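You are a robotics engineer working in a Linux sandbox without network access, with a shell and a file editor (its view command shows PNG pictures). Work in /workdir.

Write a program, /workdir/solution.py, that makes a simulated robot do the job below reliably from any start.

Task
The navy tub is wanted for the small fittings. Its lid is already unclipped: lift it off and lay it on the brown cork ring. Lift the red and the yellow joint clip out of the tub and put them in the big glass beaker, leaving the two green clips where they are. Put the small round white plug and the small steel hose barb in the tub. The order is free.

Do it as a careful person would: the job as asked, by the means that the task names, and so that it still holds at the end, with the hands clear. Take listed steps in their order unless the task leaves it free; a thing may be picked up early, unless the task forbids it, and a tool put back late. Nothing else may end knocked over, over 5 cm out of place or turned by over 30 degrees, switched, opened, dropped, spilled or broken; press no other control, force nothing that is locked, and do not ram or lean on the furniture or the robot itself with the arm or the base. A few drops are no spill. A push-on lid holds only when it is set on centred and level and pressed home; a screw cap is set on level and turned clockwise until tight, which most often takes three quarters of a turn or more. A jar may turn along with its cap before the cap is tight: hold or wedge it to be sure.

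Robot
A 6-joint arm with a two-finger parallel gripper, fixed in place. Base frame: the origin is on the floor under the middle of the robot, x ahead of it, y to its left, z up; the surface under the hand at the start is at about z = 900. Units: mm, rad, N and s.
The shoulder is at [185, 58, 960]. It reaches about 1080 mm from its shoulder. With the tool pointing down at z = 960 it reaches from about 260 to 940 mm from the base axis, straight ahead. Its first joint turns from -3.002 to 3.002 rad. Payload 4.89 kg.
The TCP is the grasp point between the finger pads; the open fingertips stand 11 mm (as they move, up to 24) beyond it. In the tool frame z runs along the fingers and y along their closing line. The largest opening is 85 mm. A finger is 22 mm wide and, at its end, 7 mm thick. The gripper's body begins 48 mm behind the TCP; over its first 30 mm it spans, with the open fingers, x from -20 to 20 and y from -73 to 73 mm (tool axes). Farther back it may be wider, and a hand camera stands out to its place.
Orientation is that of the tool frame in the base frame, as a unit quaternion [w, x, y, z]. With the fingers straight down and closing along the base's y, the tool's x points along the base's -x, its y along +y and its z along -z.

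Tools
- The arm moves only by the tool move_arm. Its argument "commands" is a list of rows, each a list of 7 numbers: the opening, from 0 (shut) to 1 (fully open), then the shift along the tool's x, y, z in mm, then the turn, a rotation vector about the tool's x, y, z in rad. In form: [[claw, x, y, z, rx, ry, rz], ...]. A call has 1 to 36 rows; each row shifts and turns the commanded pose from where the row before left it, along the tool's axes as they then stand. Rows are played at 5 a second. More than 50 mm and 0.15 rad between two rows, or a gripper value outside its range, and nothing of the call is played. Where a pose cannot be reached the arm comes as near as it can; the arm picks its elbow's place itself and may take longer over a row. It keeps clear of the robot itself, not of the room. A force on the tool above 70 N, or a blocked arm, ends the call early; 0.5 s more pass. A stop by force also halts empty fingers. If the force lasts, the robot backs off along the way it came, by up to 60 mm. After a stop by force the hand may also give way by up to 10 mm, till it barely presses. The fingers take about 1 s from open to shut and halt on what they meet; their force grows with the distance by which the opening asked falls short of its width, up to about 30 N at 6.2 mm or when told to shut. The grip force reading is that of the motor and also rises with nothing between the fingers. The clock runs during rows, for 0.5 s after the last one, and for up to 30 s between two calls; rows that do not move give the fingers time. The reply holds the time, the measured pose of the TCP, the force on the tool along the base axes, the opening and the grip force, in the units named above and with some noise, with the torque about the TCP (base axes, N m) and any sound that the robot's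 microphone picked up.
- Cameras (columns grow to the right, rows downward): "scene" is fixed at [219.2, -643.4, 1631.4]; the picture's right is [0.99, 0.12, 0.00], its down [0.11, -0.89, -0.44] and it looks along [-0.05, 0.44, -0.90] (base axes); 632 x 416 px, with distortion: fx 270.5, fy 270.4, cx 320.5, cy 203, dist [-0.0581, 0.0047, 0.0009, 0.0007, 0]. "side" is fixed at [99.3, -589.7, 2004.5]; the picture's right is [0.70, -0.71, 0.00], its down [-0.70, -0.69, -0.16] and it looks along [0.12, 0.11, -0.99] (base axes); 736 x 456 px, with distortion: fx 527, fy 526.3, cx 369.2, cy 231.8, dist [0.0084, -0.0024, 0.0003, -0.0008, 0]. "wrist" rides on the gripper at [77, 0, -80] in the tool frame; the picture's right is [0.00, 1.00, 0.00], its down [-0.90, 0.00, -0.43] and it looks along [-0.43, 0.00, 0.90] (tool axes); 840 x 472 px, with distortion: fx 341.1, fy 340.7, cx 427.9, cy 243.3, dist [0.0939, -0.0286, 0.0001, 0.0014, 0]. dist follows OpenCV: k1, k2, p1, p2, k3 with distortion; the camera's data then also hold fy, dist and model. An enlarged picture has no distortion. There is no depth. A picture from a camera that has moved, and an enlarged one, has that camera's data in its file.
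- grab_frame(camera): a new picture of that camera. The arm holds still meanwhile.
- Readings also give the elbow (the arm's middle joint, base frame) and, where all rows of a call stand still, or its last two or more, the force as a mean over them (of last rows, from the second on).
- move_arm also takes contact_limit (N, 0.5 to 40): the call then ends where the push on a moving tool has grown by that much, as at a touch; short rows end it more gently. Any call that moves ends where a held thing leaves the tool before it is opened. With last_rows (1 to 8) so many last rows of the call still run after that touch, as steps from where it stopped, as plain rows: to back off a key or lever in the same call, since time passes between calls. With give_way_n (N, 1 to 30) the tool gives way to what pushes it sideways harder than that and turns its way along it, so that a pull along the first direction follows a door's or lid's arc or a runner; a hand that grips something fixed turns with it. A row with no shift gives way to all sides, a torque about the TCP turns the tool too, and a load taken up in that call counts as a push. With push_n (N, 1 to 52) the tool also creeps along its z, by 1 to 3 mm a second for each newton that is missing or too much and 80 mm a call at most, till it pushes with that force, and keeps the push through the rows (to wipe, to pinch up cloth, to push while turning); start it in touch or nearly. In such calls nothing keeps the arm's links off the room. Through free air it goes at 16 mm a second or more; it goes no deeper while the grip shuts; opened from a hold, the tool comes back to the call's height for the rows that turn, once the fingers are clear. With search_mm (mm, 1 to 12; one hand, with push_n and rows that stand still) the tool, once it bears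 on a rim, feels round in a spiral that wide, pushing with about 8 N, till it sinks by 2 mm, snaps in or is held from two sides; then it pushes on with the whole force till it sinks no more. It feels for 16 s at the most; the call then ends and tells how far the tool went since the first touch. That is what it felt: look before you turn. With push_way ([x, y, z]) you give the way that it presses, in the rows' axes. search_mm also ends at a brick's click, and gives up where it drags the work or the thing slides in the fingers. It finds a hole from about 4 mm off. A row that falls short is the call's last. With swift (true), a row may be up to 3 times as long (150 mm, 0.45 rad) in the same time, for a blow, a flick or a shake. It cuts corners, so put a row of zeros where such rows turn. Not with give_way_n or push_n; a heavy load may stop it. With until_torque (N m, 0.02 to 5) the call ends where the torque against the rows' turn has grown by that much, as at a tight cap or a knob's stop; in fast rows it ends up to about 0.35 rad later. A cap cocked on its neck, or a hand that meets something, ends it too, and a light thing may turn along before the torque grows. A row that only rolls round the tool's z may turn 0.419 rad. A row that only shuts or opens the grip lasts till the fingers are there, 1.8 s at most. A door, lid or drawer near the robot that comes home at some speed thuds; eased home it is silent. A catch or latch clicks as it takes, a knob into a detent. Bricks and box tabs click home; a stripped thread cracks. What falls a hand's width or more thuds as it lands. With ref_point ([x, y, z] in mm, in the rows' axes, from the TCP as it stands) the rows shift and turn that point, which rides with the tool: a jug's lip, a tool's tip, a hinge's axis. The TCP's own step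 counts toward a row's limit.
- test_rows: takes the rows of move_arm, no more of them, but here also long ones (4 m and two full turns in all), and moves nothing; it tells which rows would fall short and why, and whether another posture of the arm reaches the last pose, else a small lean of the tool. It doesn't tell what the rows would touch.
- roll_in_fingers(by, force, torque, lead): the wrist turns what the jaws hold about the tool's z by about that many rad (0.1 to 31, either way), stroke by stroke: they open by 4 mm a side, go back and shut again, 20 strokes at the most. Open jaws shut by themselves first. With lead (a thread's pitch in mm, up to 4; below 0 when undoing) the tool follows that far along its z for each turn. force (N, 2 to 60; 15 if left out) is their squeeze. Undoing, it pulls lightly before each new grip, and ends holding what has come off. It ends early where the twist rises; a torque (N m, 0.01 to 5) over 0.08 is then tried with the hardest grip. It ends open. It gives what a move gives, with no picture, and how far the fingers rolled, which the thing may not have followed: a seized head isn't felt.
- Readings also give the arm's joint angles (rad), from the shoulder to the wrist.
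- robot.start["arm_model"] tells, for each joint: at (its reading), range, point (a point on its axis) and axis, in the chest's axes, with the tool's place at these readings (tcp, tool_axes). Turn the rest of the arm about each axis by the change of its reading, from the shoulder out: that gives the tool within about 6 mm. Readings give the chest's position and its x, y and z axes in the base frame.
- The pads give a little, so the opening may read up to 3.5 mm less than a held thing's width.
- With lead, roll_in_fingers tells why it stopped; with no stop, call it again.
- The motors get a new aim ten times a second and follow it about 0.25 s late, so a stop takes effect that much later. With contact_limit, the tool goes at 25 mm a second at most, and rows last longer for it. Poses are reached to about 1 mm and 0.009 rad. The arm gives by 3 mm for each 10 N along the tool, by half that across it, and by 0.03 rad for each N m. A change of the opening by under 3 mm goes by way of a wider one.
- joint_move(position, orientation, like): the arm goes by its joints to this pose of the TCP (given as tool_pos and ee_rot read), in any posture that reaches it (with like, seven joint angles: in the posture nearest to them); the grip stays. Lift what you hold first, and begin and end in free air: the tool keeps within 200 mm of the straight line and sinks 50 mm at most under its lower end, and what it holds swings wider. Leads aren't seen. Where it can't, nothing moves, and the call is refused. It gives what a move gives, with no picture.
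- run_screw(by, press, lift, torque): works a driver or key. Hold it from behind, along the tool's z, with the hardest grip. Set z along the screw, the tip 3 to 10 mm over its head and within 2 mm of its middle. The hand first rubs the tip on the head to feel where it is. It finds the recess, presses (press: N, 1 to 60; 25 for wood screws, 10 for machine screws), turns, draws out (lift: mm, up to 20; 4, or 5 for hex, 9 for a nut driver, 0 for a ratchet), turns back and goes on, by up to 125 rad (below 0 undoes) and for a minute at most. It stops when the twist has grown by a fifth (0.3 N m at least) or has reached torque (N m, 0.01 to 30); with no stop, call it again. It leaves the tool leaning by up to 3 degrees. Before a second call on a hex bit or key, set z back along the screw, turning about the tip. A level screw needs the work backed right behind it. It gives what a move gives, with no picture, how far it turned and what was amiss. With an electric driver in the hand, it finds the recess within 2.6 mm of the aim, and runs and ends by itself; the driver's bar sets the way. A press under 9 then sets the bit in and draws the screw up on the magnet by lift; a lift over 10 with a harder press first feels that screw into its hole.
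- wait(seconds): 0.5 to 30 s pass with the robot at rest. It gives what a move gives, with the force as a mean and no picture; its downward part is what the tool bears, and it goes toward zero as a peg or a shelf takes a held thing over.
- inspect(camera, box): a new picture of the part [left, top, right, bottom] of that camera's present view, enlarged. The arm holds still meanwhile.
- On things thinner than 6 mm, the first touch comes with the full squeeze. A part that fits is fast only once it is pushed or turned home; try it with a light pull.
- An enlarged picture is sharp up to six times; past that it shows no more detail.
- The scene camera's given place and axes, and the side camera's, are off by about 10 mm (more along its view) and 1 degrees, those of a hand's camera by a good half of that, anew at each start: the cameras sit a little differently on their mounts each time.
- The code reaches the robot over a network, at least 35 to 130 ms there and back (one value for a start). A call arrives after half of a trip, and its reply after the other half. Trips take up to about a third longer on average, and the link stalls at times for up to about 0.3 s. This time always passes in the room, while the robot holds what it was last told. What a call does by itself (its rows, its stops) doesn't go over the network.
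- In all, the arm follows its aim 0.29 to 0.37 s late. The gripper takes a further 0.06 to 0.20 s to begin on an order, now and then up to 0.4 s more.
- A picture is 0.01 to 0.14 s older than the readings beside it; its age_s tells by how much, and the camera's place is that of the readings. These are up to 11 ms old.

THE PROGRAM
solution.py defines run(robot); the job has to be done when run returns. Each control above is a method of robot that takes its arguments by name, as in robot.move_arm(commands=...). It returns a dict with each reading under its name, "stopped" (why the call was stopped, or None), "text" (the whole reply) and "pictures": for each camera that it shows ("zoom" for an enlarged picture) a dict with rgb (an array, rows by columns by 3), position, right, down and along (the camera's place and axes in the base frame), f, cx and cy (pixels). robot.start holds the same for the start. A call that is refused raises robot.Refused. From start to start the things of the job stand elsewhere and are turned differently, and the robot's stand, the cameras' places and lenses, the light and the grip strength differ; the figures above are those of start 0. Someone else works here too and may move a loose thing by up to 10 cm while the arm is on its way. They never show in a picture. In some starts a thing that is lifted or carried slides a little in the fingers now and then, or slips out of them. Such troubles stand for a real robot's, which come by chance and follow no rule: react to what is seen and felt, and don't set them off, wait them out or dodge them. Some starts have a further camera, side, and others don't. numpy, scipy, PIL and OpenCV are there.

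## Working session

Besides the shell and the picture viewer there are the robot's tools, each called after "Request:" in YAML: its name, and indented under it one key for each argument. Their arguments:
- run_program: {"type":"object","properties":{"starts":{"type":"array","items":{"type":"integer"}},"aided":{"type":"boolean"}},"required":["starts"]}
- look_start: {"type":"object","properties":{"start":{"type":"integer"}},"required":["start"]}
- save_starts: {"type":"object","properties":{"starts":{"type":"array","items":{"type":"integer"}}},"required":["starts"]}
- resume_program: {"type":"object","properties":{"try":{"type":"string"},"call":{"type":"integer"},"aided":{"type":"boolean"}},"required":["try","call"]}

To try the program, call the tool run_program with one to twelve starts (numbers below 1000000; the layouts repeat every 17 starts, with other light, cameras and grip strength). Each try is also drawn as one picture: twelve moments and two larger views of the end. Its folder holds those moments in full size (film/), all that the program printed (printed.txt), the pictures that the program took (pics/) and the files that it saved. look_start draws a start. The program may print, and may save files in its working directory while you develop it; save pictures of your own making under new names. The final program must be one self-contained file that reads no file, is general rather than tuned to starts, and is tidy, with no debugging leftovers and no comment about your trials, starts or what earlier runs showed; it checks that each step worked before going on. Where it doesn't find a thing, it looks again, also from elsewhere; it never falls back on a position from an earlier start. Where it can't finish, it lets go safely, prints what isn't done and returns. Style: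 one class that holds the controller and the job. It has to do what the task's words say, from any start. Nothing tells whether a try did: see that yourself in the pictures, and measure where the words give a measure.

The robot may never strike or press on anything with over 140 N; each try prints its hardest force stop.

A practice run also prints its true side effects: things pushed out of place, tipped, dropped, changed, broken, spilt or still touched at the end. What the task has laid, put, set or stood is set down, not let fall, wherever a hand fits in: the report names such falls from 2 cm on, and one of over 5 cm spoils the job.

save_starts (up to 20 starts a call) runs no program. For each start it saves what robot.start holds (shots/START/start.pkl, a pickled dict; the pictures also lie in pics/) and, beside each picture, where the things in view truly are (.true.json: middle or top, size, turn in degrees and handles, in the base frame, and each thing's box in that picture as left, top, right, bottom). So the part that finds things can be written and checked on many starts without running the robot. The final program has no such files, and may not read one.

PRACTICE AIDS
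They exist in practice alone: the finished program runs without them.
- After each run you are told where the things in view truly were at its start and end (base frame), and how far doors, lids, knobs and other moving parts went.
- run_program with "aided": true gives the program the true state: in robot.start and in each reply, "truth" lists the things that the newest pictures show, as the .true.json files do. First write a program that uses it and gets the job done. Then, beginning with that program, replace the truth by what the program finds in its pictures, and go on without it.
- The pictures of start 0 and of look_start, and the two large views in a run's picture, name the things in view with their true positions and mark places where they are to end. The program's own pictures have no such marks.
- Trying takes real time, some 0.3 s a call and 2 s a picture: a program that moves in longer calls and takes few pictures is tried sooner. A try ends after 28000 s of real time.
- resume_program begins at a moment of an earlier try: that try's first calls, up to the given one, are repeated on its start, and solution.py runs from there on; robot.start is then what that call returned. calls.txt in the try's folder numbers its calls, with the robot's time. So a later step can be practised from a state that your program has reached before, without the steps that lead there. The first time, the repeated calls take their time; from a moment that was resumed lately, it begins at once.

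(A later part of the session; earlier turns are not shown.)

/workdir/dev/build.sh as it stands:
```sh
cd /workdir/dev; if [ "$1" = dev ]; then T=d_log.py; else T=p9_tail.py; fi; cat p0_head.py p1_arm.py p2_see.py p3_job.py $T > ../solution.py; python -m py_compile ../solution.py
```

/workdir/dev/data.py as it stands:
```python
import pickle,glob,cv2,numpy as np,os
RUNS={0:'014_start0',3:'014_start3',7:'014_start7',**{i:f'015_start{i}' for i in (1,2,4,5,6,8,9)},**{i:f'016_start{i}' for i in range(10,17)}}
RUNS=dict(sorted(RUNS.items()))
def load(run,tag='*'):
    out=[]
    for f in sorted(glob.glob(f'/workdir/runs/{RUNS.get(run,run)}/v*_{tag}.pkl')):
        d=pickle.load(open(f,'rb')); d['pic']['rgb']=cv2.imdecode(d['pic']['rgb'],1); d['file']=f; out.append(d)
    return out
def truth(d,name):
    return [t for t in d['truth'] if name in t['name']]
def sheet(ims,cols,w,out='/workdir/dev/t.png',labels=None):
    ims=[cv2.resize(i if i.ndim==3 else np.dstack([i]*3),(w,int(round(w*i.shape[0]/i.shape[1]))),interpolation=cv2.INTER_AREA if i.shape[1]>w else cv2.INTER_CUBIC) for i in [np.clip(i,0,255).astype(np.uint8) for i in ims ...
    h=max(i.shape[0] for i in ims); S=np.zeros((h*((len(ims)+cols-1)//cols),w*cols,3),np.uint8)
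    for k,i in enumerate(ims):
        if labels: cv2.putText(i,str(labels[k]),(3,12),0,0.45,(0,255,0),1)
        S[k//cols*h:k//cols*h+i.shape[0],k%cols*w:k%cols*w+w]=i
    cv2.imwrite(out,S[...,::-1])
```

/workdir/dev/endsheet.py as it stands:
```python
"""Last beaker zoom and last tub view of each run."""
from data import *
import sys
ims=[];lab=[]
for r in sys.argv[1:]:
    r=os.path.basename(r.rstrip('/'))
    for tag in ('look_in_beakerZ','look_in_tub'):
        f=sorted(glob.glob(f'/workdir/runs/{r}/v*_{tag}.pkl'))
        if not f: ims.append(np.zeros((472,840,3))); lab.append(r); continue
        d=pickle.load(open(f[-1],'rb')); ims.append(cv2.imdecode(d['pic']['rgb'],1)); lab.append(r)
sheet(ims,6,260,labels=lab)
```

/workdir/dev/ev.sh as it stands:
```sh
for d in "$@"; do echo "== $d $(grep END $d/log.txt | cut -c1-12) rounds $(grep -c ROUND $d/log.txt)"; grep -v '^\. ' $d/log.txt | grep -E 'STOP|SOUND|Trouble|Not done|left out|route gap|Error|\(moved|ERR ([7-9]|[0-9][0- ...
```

Request:
run_program:
  starts: [28,45,55,57,58,59,60,61,62,63,64,65]
  aided: true

```text
start 28: the program ran to its end; ended at 234 s after 117 calls; force stops 0; side effects: none; picture: runs/025_start28/film.png
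truly, at the start (base frame, mm): navy tub lid middle [859.0, -65.0, 943.0], turned -90.0 degrees; cork ring middle [691.0, -214.0, 915.0], turned 115.0 degrees; big beaker middle [541.0, -398.0, 960.0], turned -17.0 degrees; white blanking plug middle [483.0, -270.0, 910.0], turned 117.0 degrees; navy clip tub middle [880.0, -63.0, 920.0], turned -87.0 degrees; steel hose barb middle [339.0, 36.0, 913.0], turned 164.0 degrees
truly, at the end (base frame, mm): navy tub lid middle [693.0, -216.0, 933.0], turned -91.0 degrees; cork ring middle [691.0, -214.0, 915.0], turned 115.0 degrees; big beaker middle [541.0, -399.0, 960.0], turned -17.0 degrees; white blanking plug middle [920.0, -100.0, 914.0], turned 145.0 degrees; navy clip tub middle [880.0, -63.0, 920.0], turned -87.0 degrees; steel hose barb middle [882.0, -61.0, 917.0], turned 165.0 degrees; marker pen middle [640.0, 130.0, 909.0], turned -65.0 degrees; yellow vent valve middle [755.0, 203.0, 1259.0], turned to 0.0 degrees (shut 0.0, open 90.0)
truly, parts that move: yellow vent valve turns from 0 (shut) to 90 (open) degrees: 0 at the start, 0 to 0 on the way, 0 at the end; red vacuum valve turns from 0 (shut) to 90 (open) degrees: 0 at the start, 0 to 0 on the way, 0 at the end; black joint clamp turns from 0 (shut) to 100 (open) degrees: 0 at the start, 0 to 0 on the way, 0 at the end; stirrer dial turns from 0 (shut) to 270 (open) degrees: 0 at the start, 0 to 0 on the way, 0 at the end; hose flange clamp wing nut turns from 0 (shut) to 180 (open) degrees: -0 at the start, -0 to -0 on the way, -0 at the end; big flange clamp turns from 0 (shut) to 60 (open) degrees: -0 at the start, -0 to -0 on the way, -0 at the end; mantle heat switch turns from 0 (shut) to 24 (open) degrees: -0 at the start, -0 to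 -0 on the way, -0 at the end
5 done

start 45: the program ran to its end; ended at 223 s after 117 calls; force stops 0; side effects: none; picture: runs/025_start45/film.png
truly, at the start (base frame, mm): navy tub lid middle [859.0, -65.0, 943.0], turned -90.0 degrees; cork ring middle [691.0, -214.0, 915.0], turned 115.0 degrees; big beaker middle [541.0, -398.0, 960.0], turned -17.0 degrees; white blanking plug middle [483.0, -270.0, 910.0], turned 117.0 degrees; navy clip tub middle [880.0, -63.0, 920.0], turned -87.0 degrees; steel hose barb middle [339.0, 36.0, 913.0], turned 164.0 degrees; yellow vent valve middle [755.0, 203.0, 1259.0], turned to 0.0 degrees (shut 0.0, open 90.0)
truly, at the end (base frame, mm): navy tub lid middle [694.0, -214.0, 933.0], turned -90.0 degrees; cork ring middle [691.0, -214.0, 915.0], turned 115.0 degrees; joint clip middle [526.0, -389.0, 918.0], turned 107.0 degrees; big beaker middle [541.0, -398.0, 960.0], turned -17.0 degrees; joint clip middle [551.0, -406.0, 913.0], turned -127.0 degrees; white blanking plug middle [840.0, -55.0, 914.0], turned 146.0 degrees; navy clip tub middle [880.0, -63.0, 920.0], turned -87.0 degrees; steel hose barb middle [884.0, -65.0, 917.0], turned 156.0 degrees; marker pen middle [640.0, 130.0, 909.0], turned -65.0 degrees; yellow vent valve middle [755.0, 203.0, 1259.0], turned to 0.0 degrees (shut 0.0, open 90.0)
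truly, parts that move: yellow vent valve turns from 0 (shut) to 90 (open) degrees: 0 at the start, 0 to 0 on the way, 0 at the end; red vacuum valve turns from 0 (shut) to 90 (open) degrees: 0 at the start, 0 to 0 on the way, 0 at the end; black joint clamp turns from 0 (shut) to 100 (open) degrees: 0 at the start, 0 to 0 on the way, 0 at the end; joint clamp lock screw turns from 0 (shut) to 180 (open) degrees: 0 at the start, 0 to 0 on the way, 0 at the end; stirrer dial turns from 0 (shut) to 270 (open) degrees: 0 at the start, 0 to 0 on the way, 0 at the end; hose flange clamp wing nut turns from 0 (shut) to 180 (open) degrees: -0 at the start, -0 to -0 on the way, -0 at the end; mantle heat switch turns from 0 (shut) to 24 (open) degrees: -0 at the start, -0 to -0 on the way, -0 at the end
5 done

start 55: the program ran to its end; ended at 224 s after 120 calls; force stops 0; side effects: none; picture: runs/025_start55/film.png
truly, at the start (base frame, mm): navy tub lid middle [597.0, -618.0, 943.0], turned -135.0 degrees; cork ring middle [423.0, -499.0, 915.0], turned 38.0 degrees; big beaker middle [135.0, -487.0, 960.0], turned -108.0 degrees; white blanking plug middle [277.0, -334.0, 910.0], turned -178.0 degrees; navy clip tub middle [613.0, -631.0, 920.0], turned -132.0 degrees; steel hose barb middle [293.0, -219.0, 913.0], turned -3.0 degrees; yellow vent valve middle [713.0, -355.0, 1259.0], turned to 0.0 degrees (shut 0.0, open 90.0); marker pen middle [580.0, -325.0, 909.0], turned -110.0 degrees; red vacuum valve middle [782.0, -358.0, 1268.0], turned to 0.0 degrees (shut 0.0, open 90.0)
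truly, at the end (base frame, mm): navy tub lid middle [424.0, -501.0, 933.0], turned -135.0 degrees; cork ring middle [423.0, -499.0, 915.0], turned 38.0 degrees; joint clip middle [120.0, -474.0, 916.0], turned 82.0 degrees; big beaker middle [135.0, -487.0, 960.0], turned -108.0 degrees; joint clip middle [139.0, -477.0, 916.0], turned -97.0 degrees; white blanking plug middle [590.0, -597.0, 914.0], turned -167.0 degrees; navy clip tub middle [613.0, -631.0, 920.0], turned -132.0 degrees; steel hose barb middle [616.0, -634.0, 917.0], turned 5.0 degrees; marker pen middle [580.0, -325.0, 909.0], turned -110.0 degrees; yellow vent valve middle [713.0, -355.0, 1259.0], turned to 0.0 degrees (shut 0.0, open 90.0)
truly, parts that move: yellow vent valve turns from 0 (shut) to 90 (open) degrees: 0 at the start, 0 to 0 on the way, 0 at the end; red vacuum valve turns from 0 (shut) to 90 (open) degrees: 0 at the start, 0 to 0 on the way, 0 at the end; black joint clamp turns from 0 (shut) to 100 (open) degrees: 0 at the start, 0 to 0 on the way, 0 at the end; joint clamp lock screw turns from 0 (shut) to 180 (open) degrees: 0 at the start, 0 to 0 on the way, 0 at the end; stirrer dial turns from 0 (shut) to 270 (open) degrees: 0 at the start, 0 to 0 on the way, 0 at the end; hose flange clamp wing nut turns from 0 (shut) to 180 (open) degrees: -0 at the start, -0 to -0 on the way, -0 at the end; small flange clamp wing nut turns from 0 (shut) to 180 (open) degrees: -0 at the start, -0 to -0 on the way, -0 at the end; big flange clamp turns from 0 (shut) to 60 (open) degrees: -0 at the start, -0 to -0 on the way, -0 at the end
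5 done

start 57: the program ran to its end; ended at 219 s after 117 calls; force stops 0; side effects: none; picture: runs/025_start57/film.png
truly, at the start (base frame, mm): navy tub lid middle [597.0, -618.0, 943.0], turned -135.0 degrees; cork ring middle [504.0, -514.0, 915.0], turned 45.0 degrees; big beaker middle [287.0, -518.0, 960.0], turned 80.0 degrees; white blanking plug middle [351.0, -421.0, 910.0], turned 23.0 degrees; navy clip tub middle [613.0, -631.0, 920.0], turned -132.0 degrees; steel hose barb middle [417.0, -284.0, 913.0], turned 48.0 degrees; yellow vent valve middle [713.0, -355.0, 1259.0], turned to 0.0 degrees (shut 0.0, open 90.0); marker pen middle [580.0, -325.0, 909.0], turned -110.0 degrees
truly, at the end (base frame, mm): navy tub lid middle [512.0, -517.0, 933.0], turned -131.0 degrees; cork ring middle [504.0, -514.0, 915.0], turned 45.0 degrees; joint clip middle [286.0, -506.0, 913.0], turned 46.0 degrees; big beaker middle [287.0, -518.0, 960.0], turned 80.0 degrees; joint clip middle [308.0, -529.0, 916.0], turned -139.0 degrees; white blanking plug middle [598.0, -592.0, 914.0], turned 47.0 degrees; navy clip tub middle [615.0, -632.0, 920.0], turned -131.0 degrees; steel hose barb middle [617.0, -633.0, 917.0], turned 38.0 degrees; marker pen middle [580.0, -325.0, 909.0], turned -110.0 degrees; yellow vent valve middle [713.0, -355.0, 1259.0], turned to 0.0 degrees (shut 0.0, open 90.0)
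truly, parts that move: yellow vent valve turns from 0 (shut) to 90 (open) degrees: 0 at the start, 0 to 0 on the way, 0 at the end; black joint clamp turns from 0 (shut) to 100 (open) degrees: 0 at the start, 0 to 0 on the way, 0 at the end; joint clamp lock screw turns from 0 (shut) to 180 (open) degrees: 0 at the start, 0 to 0 on the way, 0 at the end; stirrer dial turns from 0 (shut) to 270 (open) degrees: 0 at the start, 0 to 0 on the way, 0 at the end; hose flange clamp wing nut turns from 0 (shut) to 180 (open) degrees: -0 at the start, -0 to -0 on the way, -0 at the end; mantle heat switch turns from 0 (shut) to 24 (open) degrees: -0 at the start, -0 to -0 on the way, -0 at the end
5 done

start 58: the program ran to its end; ended at 260 s after 138 calls; force stops 0; side effects: none; picture: runs/025_start58/film.png
truly, at the start (base frame, mm): navy tub lid middle [597.0, -618.0, 943.0], turned -135.0 degrees; cork ring middle [309.0, -433.0, 915.0], turned -20.0 degrees; big beaker middle [-1.0, -597.0, 960.0], turned -90.0 degrees; white blanking plug middle [405.0, -332.0, 910.0], turned 24.0 degrees; navy clip tub middle [613.0, -631.0, 920.0], turned -132.0 degrees; steel hose barb middle [443.0, -356.0, 913.0], turned -51.0 degrees; yellow vent valve middle [713.0, -355.0, 1259.0], turned to 0.0 degrees (shut 0.0, open 90.0)
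truly, at the end (base frame, mm): navy tub lid middle [299.0, -439.0, 933.0], turned 159.0 degrees; cork ring middle [309.0, -433.0, 915.0], turned -20.0 degrees; joint clip middle [-2.0, -578.0, 918.0], turned 9.0 degrees; big beaker middle [-1.0, -597.0, 960.0], turned -90.0 degrees; joint clip middle [12.0, -603.0, 916.0], turned 171.0 degrees; white blanking plug middle [603.0, -609.0, 914.0], turned 19.0 degrees; navy clip tub middle [613.0, -631.0, 920.0], turned -132.0 degrees; steel hose barb middle [627.0, -656.0, 917.0], turned 11.0 degrees; marker pen middle [580.0, -325.0, 909.0], turned -110.0 degrees; yellow vent valve middle [713.0, -355.0, 1259.0], turned to 0.0 degrees (shut 0.0, open 90.0)
truly, parts that move: yellow vent valve turns from 0 (shut) to 90 (open) degrees: 0 at the start, 0 to 0 on the way, 0 at the end; red vacuum valve turns from 0 (shut) to 90 (open) degrees: 0 at the start, 0 to 0 on the way, 0 at the end; black joint clamp turns from 0 (shut) to 100 (open) degrees: 0 at the start, 0 to 0 on the way, 0 at the end; joint clamp lock screw turns from 0 (shut) to 180 (open) degrees: 0 at the start, 0 to 0 on the way, 0 at the end; stirrer dial turns from 0 (shut) to 270 (open) degrees: 0 at the start, 0 to 0 on the way, 0 at the end; hose flange clamp wing nut turns from 0 (shut) to 180 (open) degrees: -0 at the start, -0 to -0 on the way, -0 at the end; small flange clamp wing nut turns from 0 (shut) to 180 (open) degrees: -0 at the start, -0 to -0 on the way, -0 at the end; big flange clamp turns from 0 (shut) to 60 (open) degrees: -0 at the start, -0 to -0 on the way, -0 at the end
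5 done

start 59: the program ran to its end; ended at 216 s after 117 calls; force stops 0; side effects: none; picture: runs/025_start59/film.png
truly, at the start (base frame, mm): navy tub lid middle [809.0, -15.0, 943.0], turned -90.0 degrees; cork ring middle [615.0, -186.0, 915.0], turned -6.0 degrees; big beaker middle [394.0, -299.0, 960.0], turned 51.0 degrees; white blanking plug middle [512.0, -93.0, 910.0], turned -20.0 degrees; navy clip tub middle [830.0, -13.0, 920.0], turned -87.0 degrees; steel hose barb middle [336.0, -60.0, 913.0], turned -121.0 degrees; yellow vent valve middle [705.0, 253.0, 1259.0], turned to 0.0 degrees (shut 0.0, open 90.0); red vacuum valve middle [756.0, 300.0, 1268.0], turned to 0.0 degrees (shut 0.0, open 90.0); lab towel middle [468.0, 450.0, 903.0], its own corners [[354.0, 283.0, 901.0], [359.0, 285.0, 903.0], [358.0, 291.0, 904.0], [358.0, 296.0, 906.0]], 27% lying open; marker pen middle [590.0, 180.0, 909.0], turned -65.0 degrees
truly, at the end (base frame, mm): navy tub lid middle [618.0, -188.0, 933.0], turned -110.0 degrees; cork ring middle [615.0, -186.0, 915.0], turned -6.0 degrees; joint clip middle [382.0, -311.0, 913.0], turned -25.0 degrees; big beaker middle [394.0, -299.0, 960.0], turned 51.0 degrees; joint clip middle [414.0, -294.0, 913.0], turned 161.0 degrees; white blanking plug middle [790.0, 5.0, 914.0], turned -8.0 degrees; navy clip tub middle [830.0, -13.0, 920.0], turned -87.0 degrees; steel hose barb middle [832.0, -14.0, 917.0], turned -120.0 degrees; marker pen middle [590.0, 180.0, 909.0], turned -65.0 degrees; yellow vent valve middle [705.0, 253.0, 1259.0], turned to 0.0 degrees (shut 0.0, open 90.0); joint clip middle [808.0, -74.0, 913.0], turned 120.0 degrees; black joint clamp middle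 [730.0, -440.0, 1133.0], turned to 0.0 degrees (shut 0.0, open 100.0)
truly, parts that move: yellow vent valve turns from 0 (shut) to 90 (open) degrees: 0 at the start, 0 to 0 on the way, 0 at the end; red vacuum valve turns from 0 (shut) to 90 (open) degrees: 0 at the start, 0 to 0 on the way, 0 at the end; black joint clamp turns from 0 (shut) to 100 (open) degrees: 0 at the start, 0 to 0 on the way, 0 at the end; joint clamp lock screw turns from 0 (shut) to 180 (open) degrees: 0 at the start, 0 to 0 on the way, 0 at the end; stirrer dial turns from 0 (shut) to 270 (open) degrees: 0 at the start, 0 to 0 on the way, 0 at the end; mantle heat switch turns from 0 (shut) to 24 (open) degrees: -0 at the start, -0 to -0 on the way, -0 at the end
5 done

start 60: the program ran to its end; ended at 304 s after 155 calls; force stops 0; side effects: none; picture: runs/025_start60/film.png
truly, at the start (base frame, mm): navy tub lid middle [632.0, -653.0, 943.0], turned -135.0 degrees; cork ring middle [416.0, -335.0, 915.0], turned 177.0 degrees; big beaker middle [140.0, -729.0, 960.0], turned 124.0 degrees; white blanking plug middle [155.0, -455.0, 910.0], turned 117.0 degrees; navy clip tub middle [649.0, -667.0, 920.0], turned -132.0 degrees; steel hose barb middle [209.0, -346.0, 913.0], turned -30.0 degrees
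truly, at the end (base frame, mm): navy tub lid middle [417.0, -338.0, 933.0], turned -146.0 degrees; cork ring middle [416.0, -335.0, 915.0], turned 177.0 degrees; joint clip middle [156.0, -720.0, 913.0], turned -47.0 degrees; big beaker middle [140.0, -729.0, 960.0], turned 124.0 degrees; joint clip middle [155.0, -732.0, 919.0], turned -46.0 degrees; white blanking plug middle [665.0, -713.0, 914.0], turned 135.0 degrees; navy clip tub middle [649.0, -667.0, 920.0], turned -132.0 degrees; steel hose barb middle [648.0, -654.0, 917.0], turned 14.0 degrees; marker pen middle [615.0, -361.0, 909.0], turned -110.0 degrees
truly, parts that move: black joint clamp turns from 0 (shut) to 100 (open) degrees: 0 at the start, 0 to 0 on the way, 0 at the end; joint clamp lock screw turns from 0 (shut) to 180 (open) degrees: 0 at the start, 0 to 0 on the way, 0 at the end; stirrer dial turns from 0 (shut) to 270 (open) degrees: 0 at the start, 0 to 0 on the way, 0 at the end; mantle heat switch turns from 0 (shut) to 24 (open) degrees: -0 at the start, -0 to -0 on the way, -0 at the end
5 done

start 61: the program ran to its end; ended at 222 s after 117 calls; force stops 0; side effects: none; picture: runs/025_start61/film.png
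truly, at the start (base frame, mm): navy tub lid middle [859.0, 35.0, 943.0], turned -90.0 degrees; cork ring middle [668.0, -33.0, 915.0], turned -115.0 degrees; big beaker middle [378.0, -226.0, 960.0], turned 125.0 degrees; white blanking plug middle [359.0, -19.0, 910.0], turned -19.0 degrees; navy clip tub middle [880.0, 37.0, 920.0], turned -87.0 degrees; steel hose barb middle [447.0, 19.0, 913.0], turned -162.0 degrees; hose flange clamp wing nut middle [745.0, -334.0, 1460.0], turned to -0.0 degrees (shut 0.0, open 180.0)
truly, at the end (base frame, mm): navy tub lid middle [671.0, -33.0, 933.0], turned -90.0 degrees; cork ring middle [668.0, -33.0, 915.0], turned -115.0 degrees; joint clip middle [356.0, -216.0, 913.0], turned 158.0 degrees; big beaker middle [378.0, -226.0, 960.0], turned 125.0 degrees; joint clip middle [389.0, -211.0, 916.0], turned 170.0 degrees; white blanking plug middle [839.0, 75.0, 914.0], turned -9.0 degrees; navy clip tub middle [880.0, 37.0, 920.0], turned -87.0 degrees; steel hose barb middle [882.0, 36.0, 917.0], turned -177.0 degrees; marker pen middle [640.0, 230.0, 909.0], turned -65.0 degrees; yellow vent valve middle [755.0, 303.0, 1259.0], turned to 0.0 degrees (shut 0.0, open 90.0)
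truly, parts that move: hose flange clamp wing nut turns from 0 (shut) to 180 (open) degrees: -0 at the start, -0 to -0 on the way, -0 at the end; yellow vent valve turns from 0 (shut) to 90 (open) degrees: 0 at the start, 0 to 0 on the way, 0 at the end; red vacuum valve turns from 0 (shut) to 90 (open) degrees: 0 at the start, 0 to 0 on the way, 0 at the end; black joint clamp turns from 0 (shut) to 100 (open) degrees: 0 at the start, 0 to 0 on the way, 0 at the end; joint clamp lock screw turns from 0 (shut) to 180 (open) degrees: 0 at the start, 0 to 0 on the way, 0 at the end; stirrer dial turns from 0 (shut) to 270 (open) degrees: 0 at the start, 0 to 0 on the way, 0 at the end; big flange clamp turns from 0 (shut) to 60 (open) degrees: -0 at the start, -0 to -0 on the way, -0 at the end; mantle heat switch turns from 0 (shut) to 24 (open) degrees: -0 at the start, -0 to -0 on the way, -0 at the end
5 done

start 62: the program ran to its end; ended at 304 s after 160 calls; force stops 0; side effects: none; picture: runs/025_start62/film.png
truly, at the start (base frame, mm): navy tub lid middle [859.0, -65.0, 943.0], turned -90.0 degrees; cork ring middle [691.0, -214.0, 915.0], turned 115.0 degrees; big beaker middle [541.0, -398.0, 960.0], turned -17.0 degrees; white blanking plug middle [483.0, -270.0, 910.0], turned 117.0 degrees; navy clip tub middle [880.0, -63.0, 920.0], turned -87.0 degrees; steel hose barb middle [339.0, 36.0, 913.0], turned 164.0 degrees; yellow vent valve middle [755.0, 203.0, 1259.0], turned to 0.0 degrees (shut 0.0, open 90.0)
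truly, at the end (base frame, mm): navy tub lid middle [694.0, -217.0, 933.0], turned -90.0 degrees; cork ring middle [691.0, -214.0, 915.0], turned 115.0 degrees; joint clip middle [548.0, -407.0, 913.0], turned 81.0 degrees; big beaker middle [541.0, -398.0, 960.0], turned -17.0 degrees; joint clip middle [522.0, -392.0, 918.0], turned -97.0 degrees; white blanking plug middle [861.0, -54.0, 914.0], turned 148.0 degrees; navy clip tub middle [881.0, -63.0, 920.0], turned -87.0 degrees; steel hose barb middle [908.0, -74.0, 917.0], turned 174.0 degrees; marker pen middle [640.0, 130.0, 909.0], turned -65.0 degrees; yellow vent valve middle [755.0, 203.0, 1259.0], turned to 0.0 degrees (shut 0.0, open 90.0)
truly, parts that move: yellow vent valve turns from 0 (shut) to 90 (open) degrees: 0 at the start, 0 to 0 on the way, 0 at the end; red vacuum valve turns from 0 (shut) to 90 (open) degrees: 0 at the start, 0 to 0 on the way, 0 at the end; black joint clamp turns from 0 (shut) to 100 (open) degrees: 0 at the start, 0 to 0 on the way, 0 at the end; joint clamp lock screw turns from 0 (shut) to 180 (open) degrees: 0 at the start, 0 to 0 on the way, 0 at the end; stirrer dial turns from 0 (shut) to 270 (open) degrees: 0 at the start, 0 to 0 on the way, 0 at the end; small flange clamp wing nut turns from 0 (shut) to 180 (open) degrees: -0 at the start, -0 to -0 on the way, -0 at the end; hose flange clamp wing nut turns from 0 (shut) to 180 (open) degrees: -0 at the start, -0 to -0 on the way, -0 at the end; big flange clamp turns from 0 (shut) to 60 (open) degrees: -0 at the start, -0 to -0 on the way, -0 at the end
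5 done

start 63: the program ran to its end; ended at 235 s after 120 calls; force stops 0; side effects: none; picture: runs/025_start63/film.png
truly, at the start (base frame, mm): navy tub lid middle [859.0, -15.0, 943.0], turned -90.0 degrees; cork ring middle [581.0, -81.0, 915.0], turned -88.0 degrees; big beaker middle [401.0, -153.0, 960.0], turned -50.0 degrees; white blanking plug middle [404.0, 19.0, 910.0], turned -123.0 degrees; navy clip tub middle [880.0, -13.0, 920.0], turned -87.0 degrees; steel hose barb middle [358.0, 87.0, 913.0], turned -178.0 degrees
truly, at the end (base frame, mm): navy tub lid middle [588.0, -91.0, 933.0], turned -131.0 degrees; cork ring middle [581.0, -81.0, 915.0], turned -88.0 degrees; joint clip middle [387.0, -163.0, 913.0], turned -157.0 degrees; big beaker middle [401.0, -153.0, 960.0], turned -50.0 degrees; joint clip middle [406.0, -135.0, 916.0], turned -1.0 degrees; white blanking plug middle [920.0, -31.0, 914.0], turned -122.0 degrees; navy clip tub middle [881.0, -13.0, 920.0], turned -87.0 degrees; steel hose barb middle [880.0, -15.0, 917.0], turned 178.0 degrees; marker pen middle [640.0, 180.0, 909.0], turned -65.0 degrees; yellow vent valve middle [755.0, 253.0, 1259.0], turned to 0.0 degrees (shut 0.0, open 90.0)
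truly, parts that move: yellow vent valve turns from 0 (shut) to 90 (open) degrees: 0 at the start, 0 to 0 on the way, 0 at the end; red vacuum valve turns from 0 (shut) to 90 (open) degrees: 0 at the start, 0 to 0 on the way, 0 at the end; black joint clamp turns from 0 (shut) to 100 (open) degrees: 0 at the start, 0 to 0 on the way, 0 at the end; joint clamp lock screw turns from 0 (shut) to 180 (open) degrees: 0 at the start, 0 to 0 on the way, 0 at the end; stirrer dial turns from 0 (shut) to 270 (open) degrees: 0 at the start, 0 to 0 on the way, 0 at the end; hose flange clamp wing nut turns from 0 (shut) to 180 (open) degrees: -0 at the start, -0 to -0 on the way, -0 at the end; big flange clamp turns from 0 (shut) to 60 (open) degrees: -0 at the start, -0 to -0 on the way, -0 at the end; mantle heat switch turns from 0 (shut) to 24 (open) degrees: -0 at the start, -0 to -0 on the way, -0 at the end
5 done

start 64: the program ran to its end; ended at 215 s after 117 calls; force stops 0; side effects: none; picture: runs/025_start64/film.png
truly, at the start (base frame, mm): navy tub lid middle [561.0, -582.0, 943.0], turned -135.0 degrees; cork ring middle [383.0, -450.0, 915.0], turned -132.0 degrees; big beaker middle [92.0, -554.0, 960.0], turned -36.0 degrees; white blanking plug middle [336.0, -258.0, 910.0], turned -137.0 degrees; navy clip tub middle [578.0, -596.0, 920.0], turned -132.0 degrees; steel hose barb middle [436.0, -310.0, 913.0], turned -51.0 degrees; yellow vent valve middle [677.0, -320.0, 1259.0], turned to 0.0 degrees (shut 0.0, open 90.0); red vacuum valve middle [747.0, -322.0, 1268.0], turned to 0.0 degrees (shut 0.0, open 90.0); marker pen middle [544.0, -290.0, 909.0], turned -110.0 degrees
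truly, at the end (base frame, mm): navy tub lid middle [383.0, -454.0, 933.0], turned -125.0 degrees; cork ring middle [383.0, -450.0, 915.0], turned -132.0 degrees; joint clip middle [75.0, -569.0, 916.0], turned -86.0 degrees; big beaker middle [92.0, -554.0, 960.0], turned -36.0 degrees; joint clip middle [99.0, -566.0, 914.0], turned 77.0 degrees; white blanking plug middle [570.0, -576.0, 914.0], turned -142.0 degrees; navy clip tub middle [578.0, -596.0, 920.0], turned -132.0 degrees; steel hose barb middle [595.0, -625.0, 917.0], turned -14.0 degrees; marker pen middle [544.0, -290.0, 909.0], turned -110.0 degrees; yellow vent valve middle [677.0, -320.0, 1259.0], turned to 0.0 degrees (shut 0.0, open 90.0)
truly, parts that move: yellow vent valve turns from 0 (shut) to 90 (open) degrees: 0 at the start, 0 to 0 on the way, 0 at the end; red vacuum valve turns from 0 (shut) to 90 (open) degrees: 0 at the start, 0 to 0 on the way, 0 at the end; black joint clamp turns from 0 (shut) to 100 (open) degrees: 0 at the start, 0 to 0 on the way, 0 at the end; stirrer dial turns from 0 (shut) to 270 (open) degrees: 0 at the start, 0 to 0 on the way, 0 at the end; hose flange clamp wing nut turns from 0 (shut) to 180 (open) degrees: -0 at the start, -0 to -0 on the way, -0 at the end; mantle heat switch turns from 0 (shut) to 24 (open) degrees: -0 at the start, -0 to -0 on the way, -0 at the end
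5 done

start 65: the program ran to its end; ended at 222 s after 117 calls; force stops 0; side effects: none; picture: runs/025_start65/film.png
truly, at the start (base frame, mm): navy tub lid middle [859.0, -15.0, 943.0], turned -90.0 degrees; cork ring middle [713.0, -183.0, 915.0], turned 178.0 degrees; big beaker middle [401.0, -262.0, 960.0], turned -14.0 degrees; white blanking plug middle [528.0, -313.0, 910.0], turned 7.0 degrees; navy clip tub middle [880.0, -13.0, 920.0], turned -87.0 degrees; steel hose barb middle [560.0, 112.0, 913.0], turned -54.0 degrees; hose flange clamp wing nut middle [745.0, -384.0, 1460.0], turned to -0.0 degrees (shut 0.0, open 180.0); black joint clamp middle [780.0, -440.0, 1133.0], turned to 0.0 degrees (shut 0.0, open 100.0)
truly, at the end (base frame, mm): navy tub lid middle [713.0, -185.0, 933.0], turned -140.0 degrees; cork ring middle [713.0, -183.0, 915.0], turned 178.0 degrees; joint clip middle [398.0, -240.0, 918.0], turned 31.0 degrees; big beaker middle [401.0, -263.0, 960.0], turned -14.0 degrees; joint clip middle [398.0, -274.0, 913.0], turned 69.0 degrees; white blanking plug middle [921.0, -33.0, 914.0], turned 68.0 degrees; navy clip tub middle [881.0, -13.0, 920.0], turned -87.0 degrees; steel hose barb middle [882.0, -12.0, 917.0], turned -61.0 degrees; marker pen middle [640.0, 180.0, 909.0], turned -65.0 degrees; yellow vent valve middle [755.0, 253.0, 1259.0], turned to 0.0 degrees (shut 0.0, open 90.0)
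truly, parts that move: hose flange clamp wing nut turns from 0 (shut) to 180 (open) degrees: -0 at the start, -0 to -0 on the way, -0 at the end; black joint clamp turns from 0 (shut) to 100 (open) degrees: 0 at the start, 0 to 0 on the way, 0 at the end; yellow vent valve turns from 0 (shut) to 90 (open) degrees: 0 at the start, 0 to 0 on the way, 0 at the end; red vacuum valve turns from 0 (shut) to 90 (open) degrees: 0 at the start, 0 to 0 on the way, 0 at the end; joint clamp lock screw turns from 0 (shut) to 180 (open) degrees: 0 at the start, 0 to 0 on the way, 0 at the end; stirrer dial turns from 0 (shut) to 270 (open) degrees: 0 at the start, 0 to 0 on the way, 0 at the end
5 done
```

```bash
cd /workdir; bash dev/ev.sh runs/025_*; python dev/endsheet.py runs/025_*
```

```text
== runs/025_start28 END t 233.5  rounds 2
== runs/025_start45 END t 222.9  rounds 2
== runs/025_start55 END t 223.5  rounds 2
  route gap 8.2 to [ 666. -244. 1050.]
== runs/025_start57 END t 218.6  rounds 2
  see lid check_lid [ 506. -511.  930.] 0.99 ERR 7.9 [-7.9 -0. ]
== runs/025_start58 END t 260.4  rounds 3
  (moved steel hose barb [443.0, -356.0, 913.0] [386.0, -368.0, 913.0] 0 )
  (moved steel hose barb [386.0, -368.0, 913.0] [378.0, -370.0, 913.0] 0 )
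Trouble: the barb is not in the fingers.
== runs/025_start59 END t 216.3  rounds 2
== runs/025_start60 END t 303.8  rounds 3
  STOP t 140.2 ['put_in_beaker', 'travel'] the held thing left the tool [ 181. -715. 1077.]
  SOUND 140.2 ['heard: thud']
  (moved white blanking plug [155.0, -455.0, 910.0] [176.0, -548.0, 910.0] 0 )
Trouble: the plug is not in the fingers.
== runs/025_start61 END t 221.5  rounds 2
== runs/025_start62 END t 304.2  rounds 4
  (moved steel hose barb [339.0, 36.0, 913.0] [362.0, -26.0, 913.0] 0 )
Trouble: the barb is not in the fingers.
  STOP t 240.4 ['put_in_tub', 'travel'] the held thing left the tool [865. -69. 996.]
== runs/025_start63 END t 235.3  rounds 2
  route gap 9.5 to [ 636.  304. 1050.]
== runs/025_start64 END t 215.1  rounds 2
== runs/025_start65 END t 222.2  rounds 2
```

View /workdir/dev/t.png

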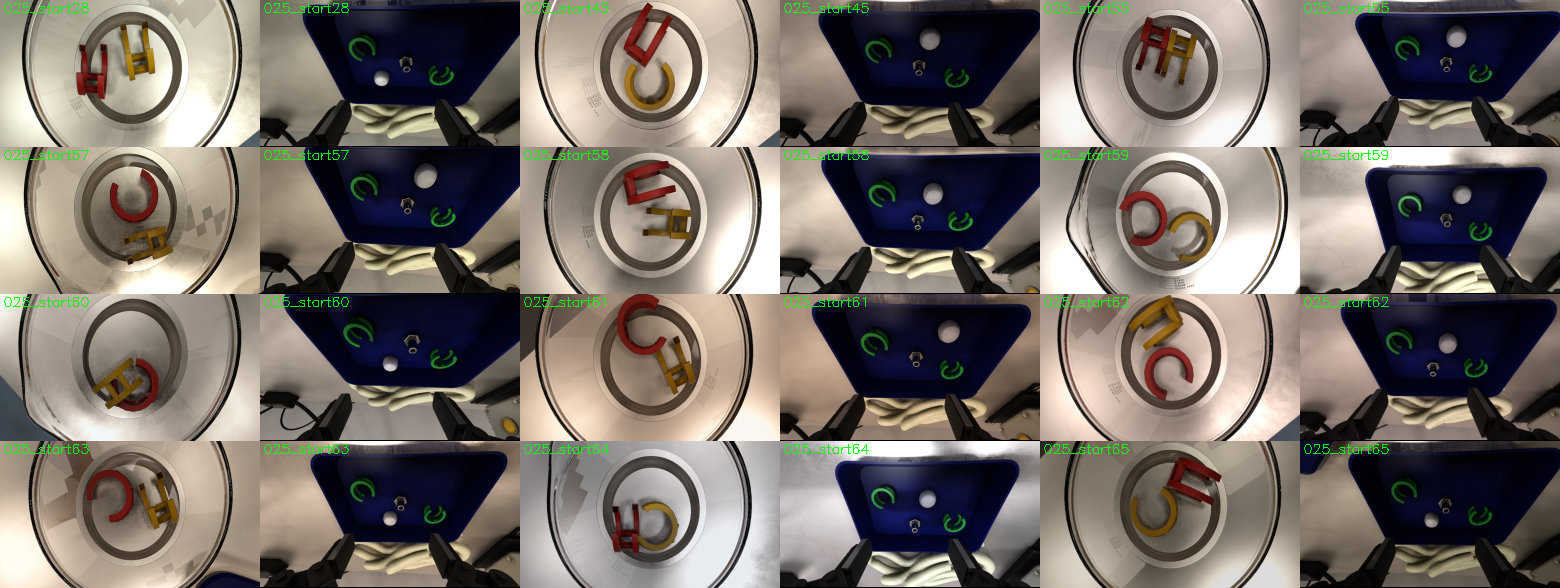

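```bash
cd /workdir; bash dev/build.sh; awk 'length>120' solution.py; wc -l solution.py; grep -n "truth\|open(\|pickle" solution.py; tail -8 solution.py; cp solution.py dev/old/final_v1.py
```

```text
1325 solution.py
            number, self.idle = number + 1, 0 if len(self.done) > before else self.idle + 1
        self.attempt(self.withdraw)
        left = [text for name, text in STEPS.items() if name not in self.done]
        print("Not done: " + "; ".join(left) + "." if left else "The job is done.")


def run(robot):
    Job(robot).do()
```

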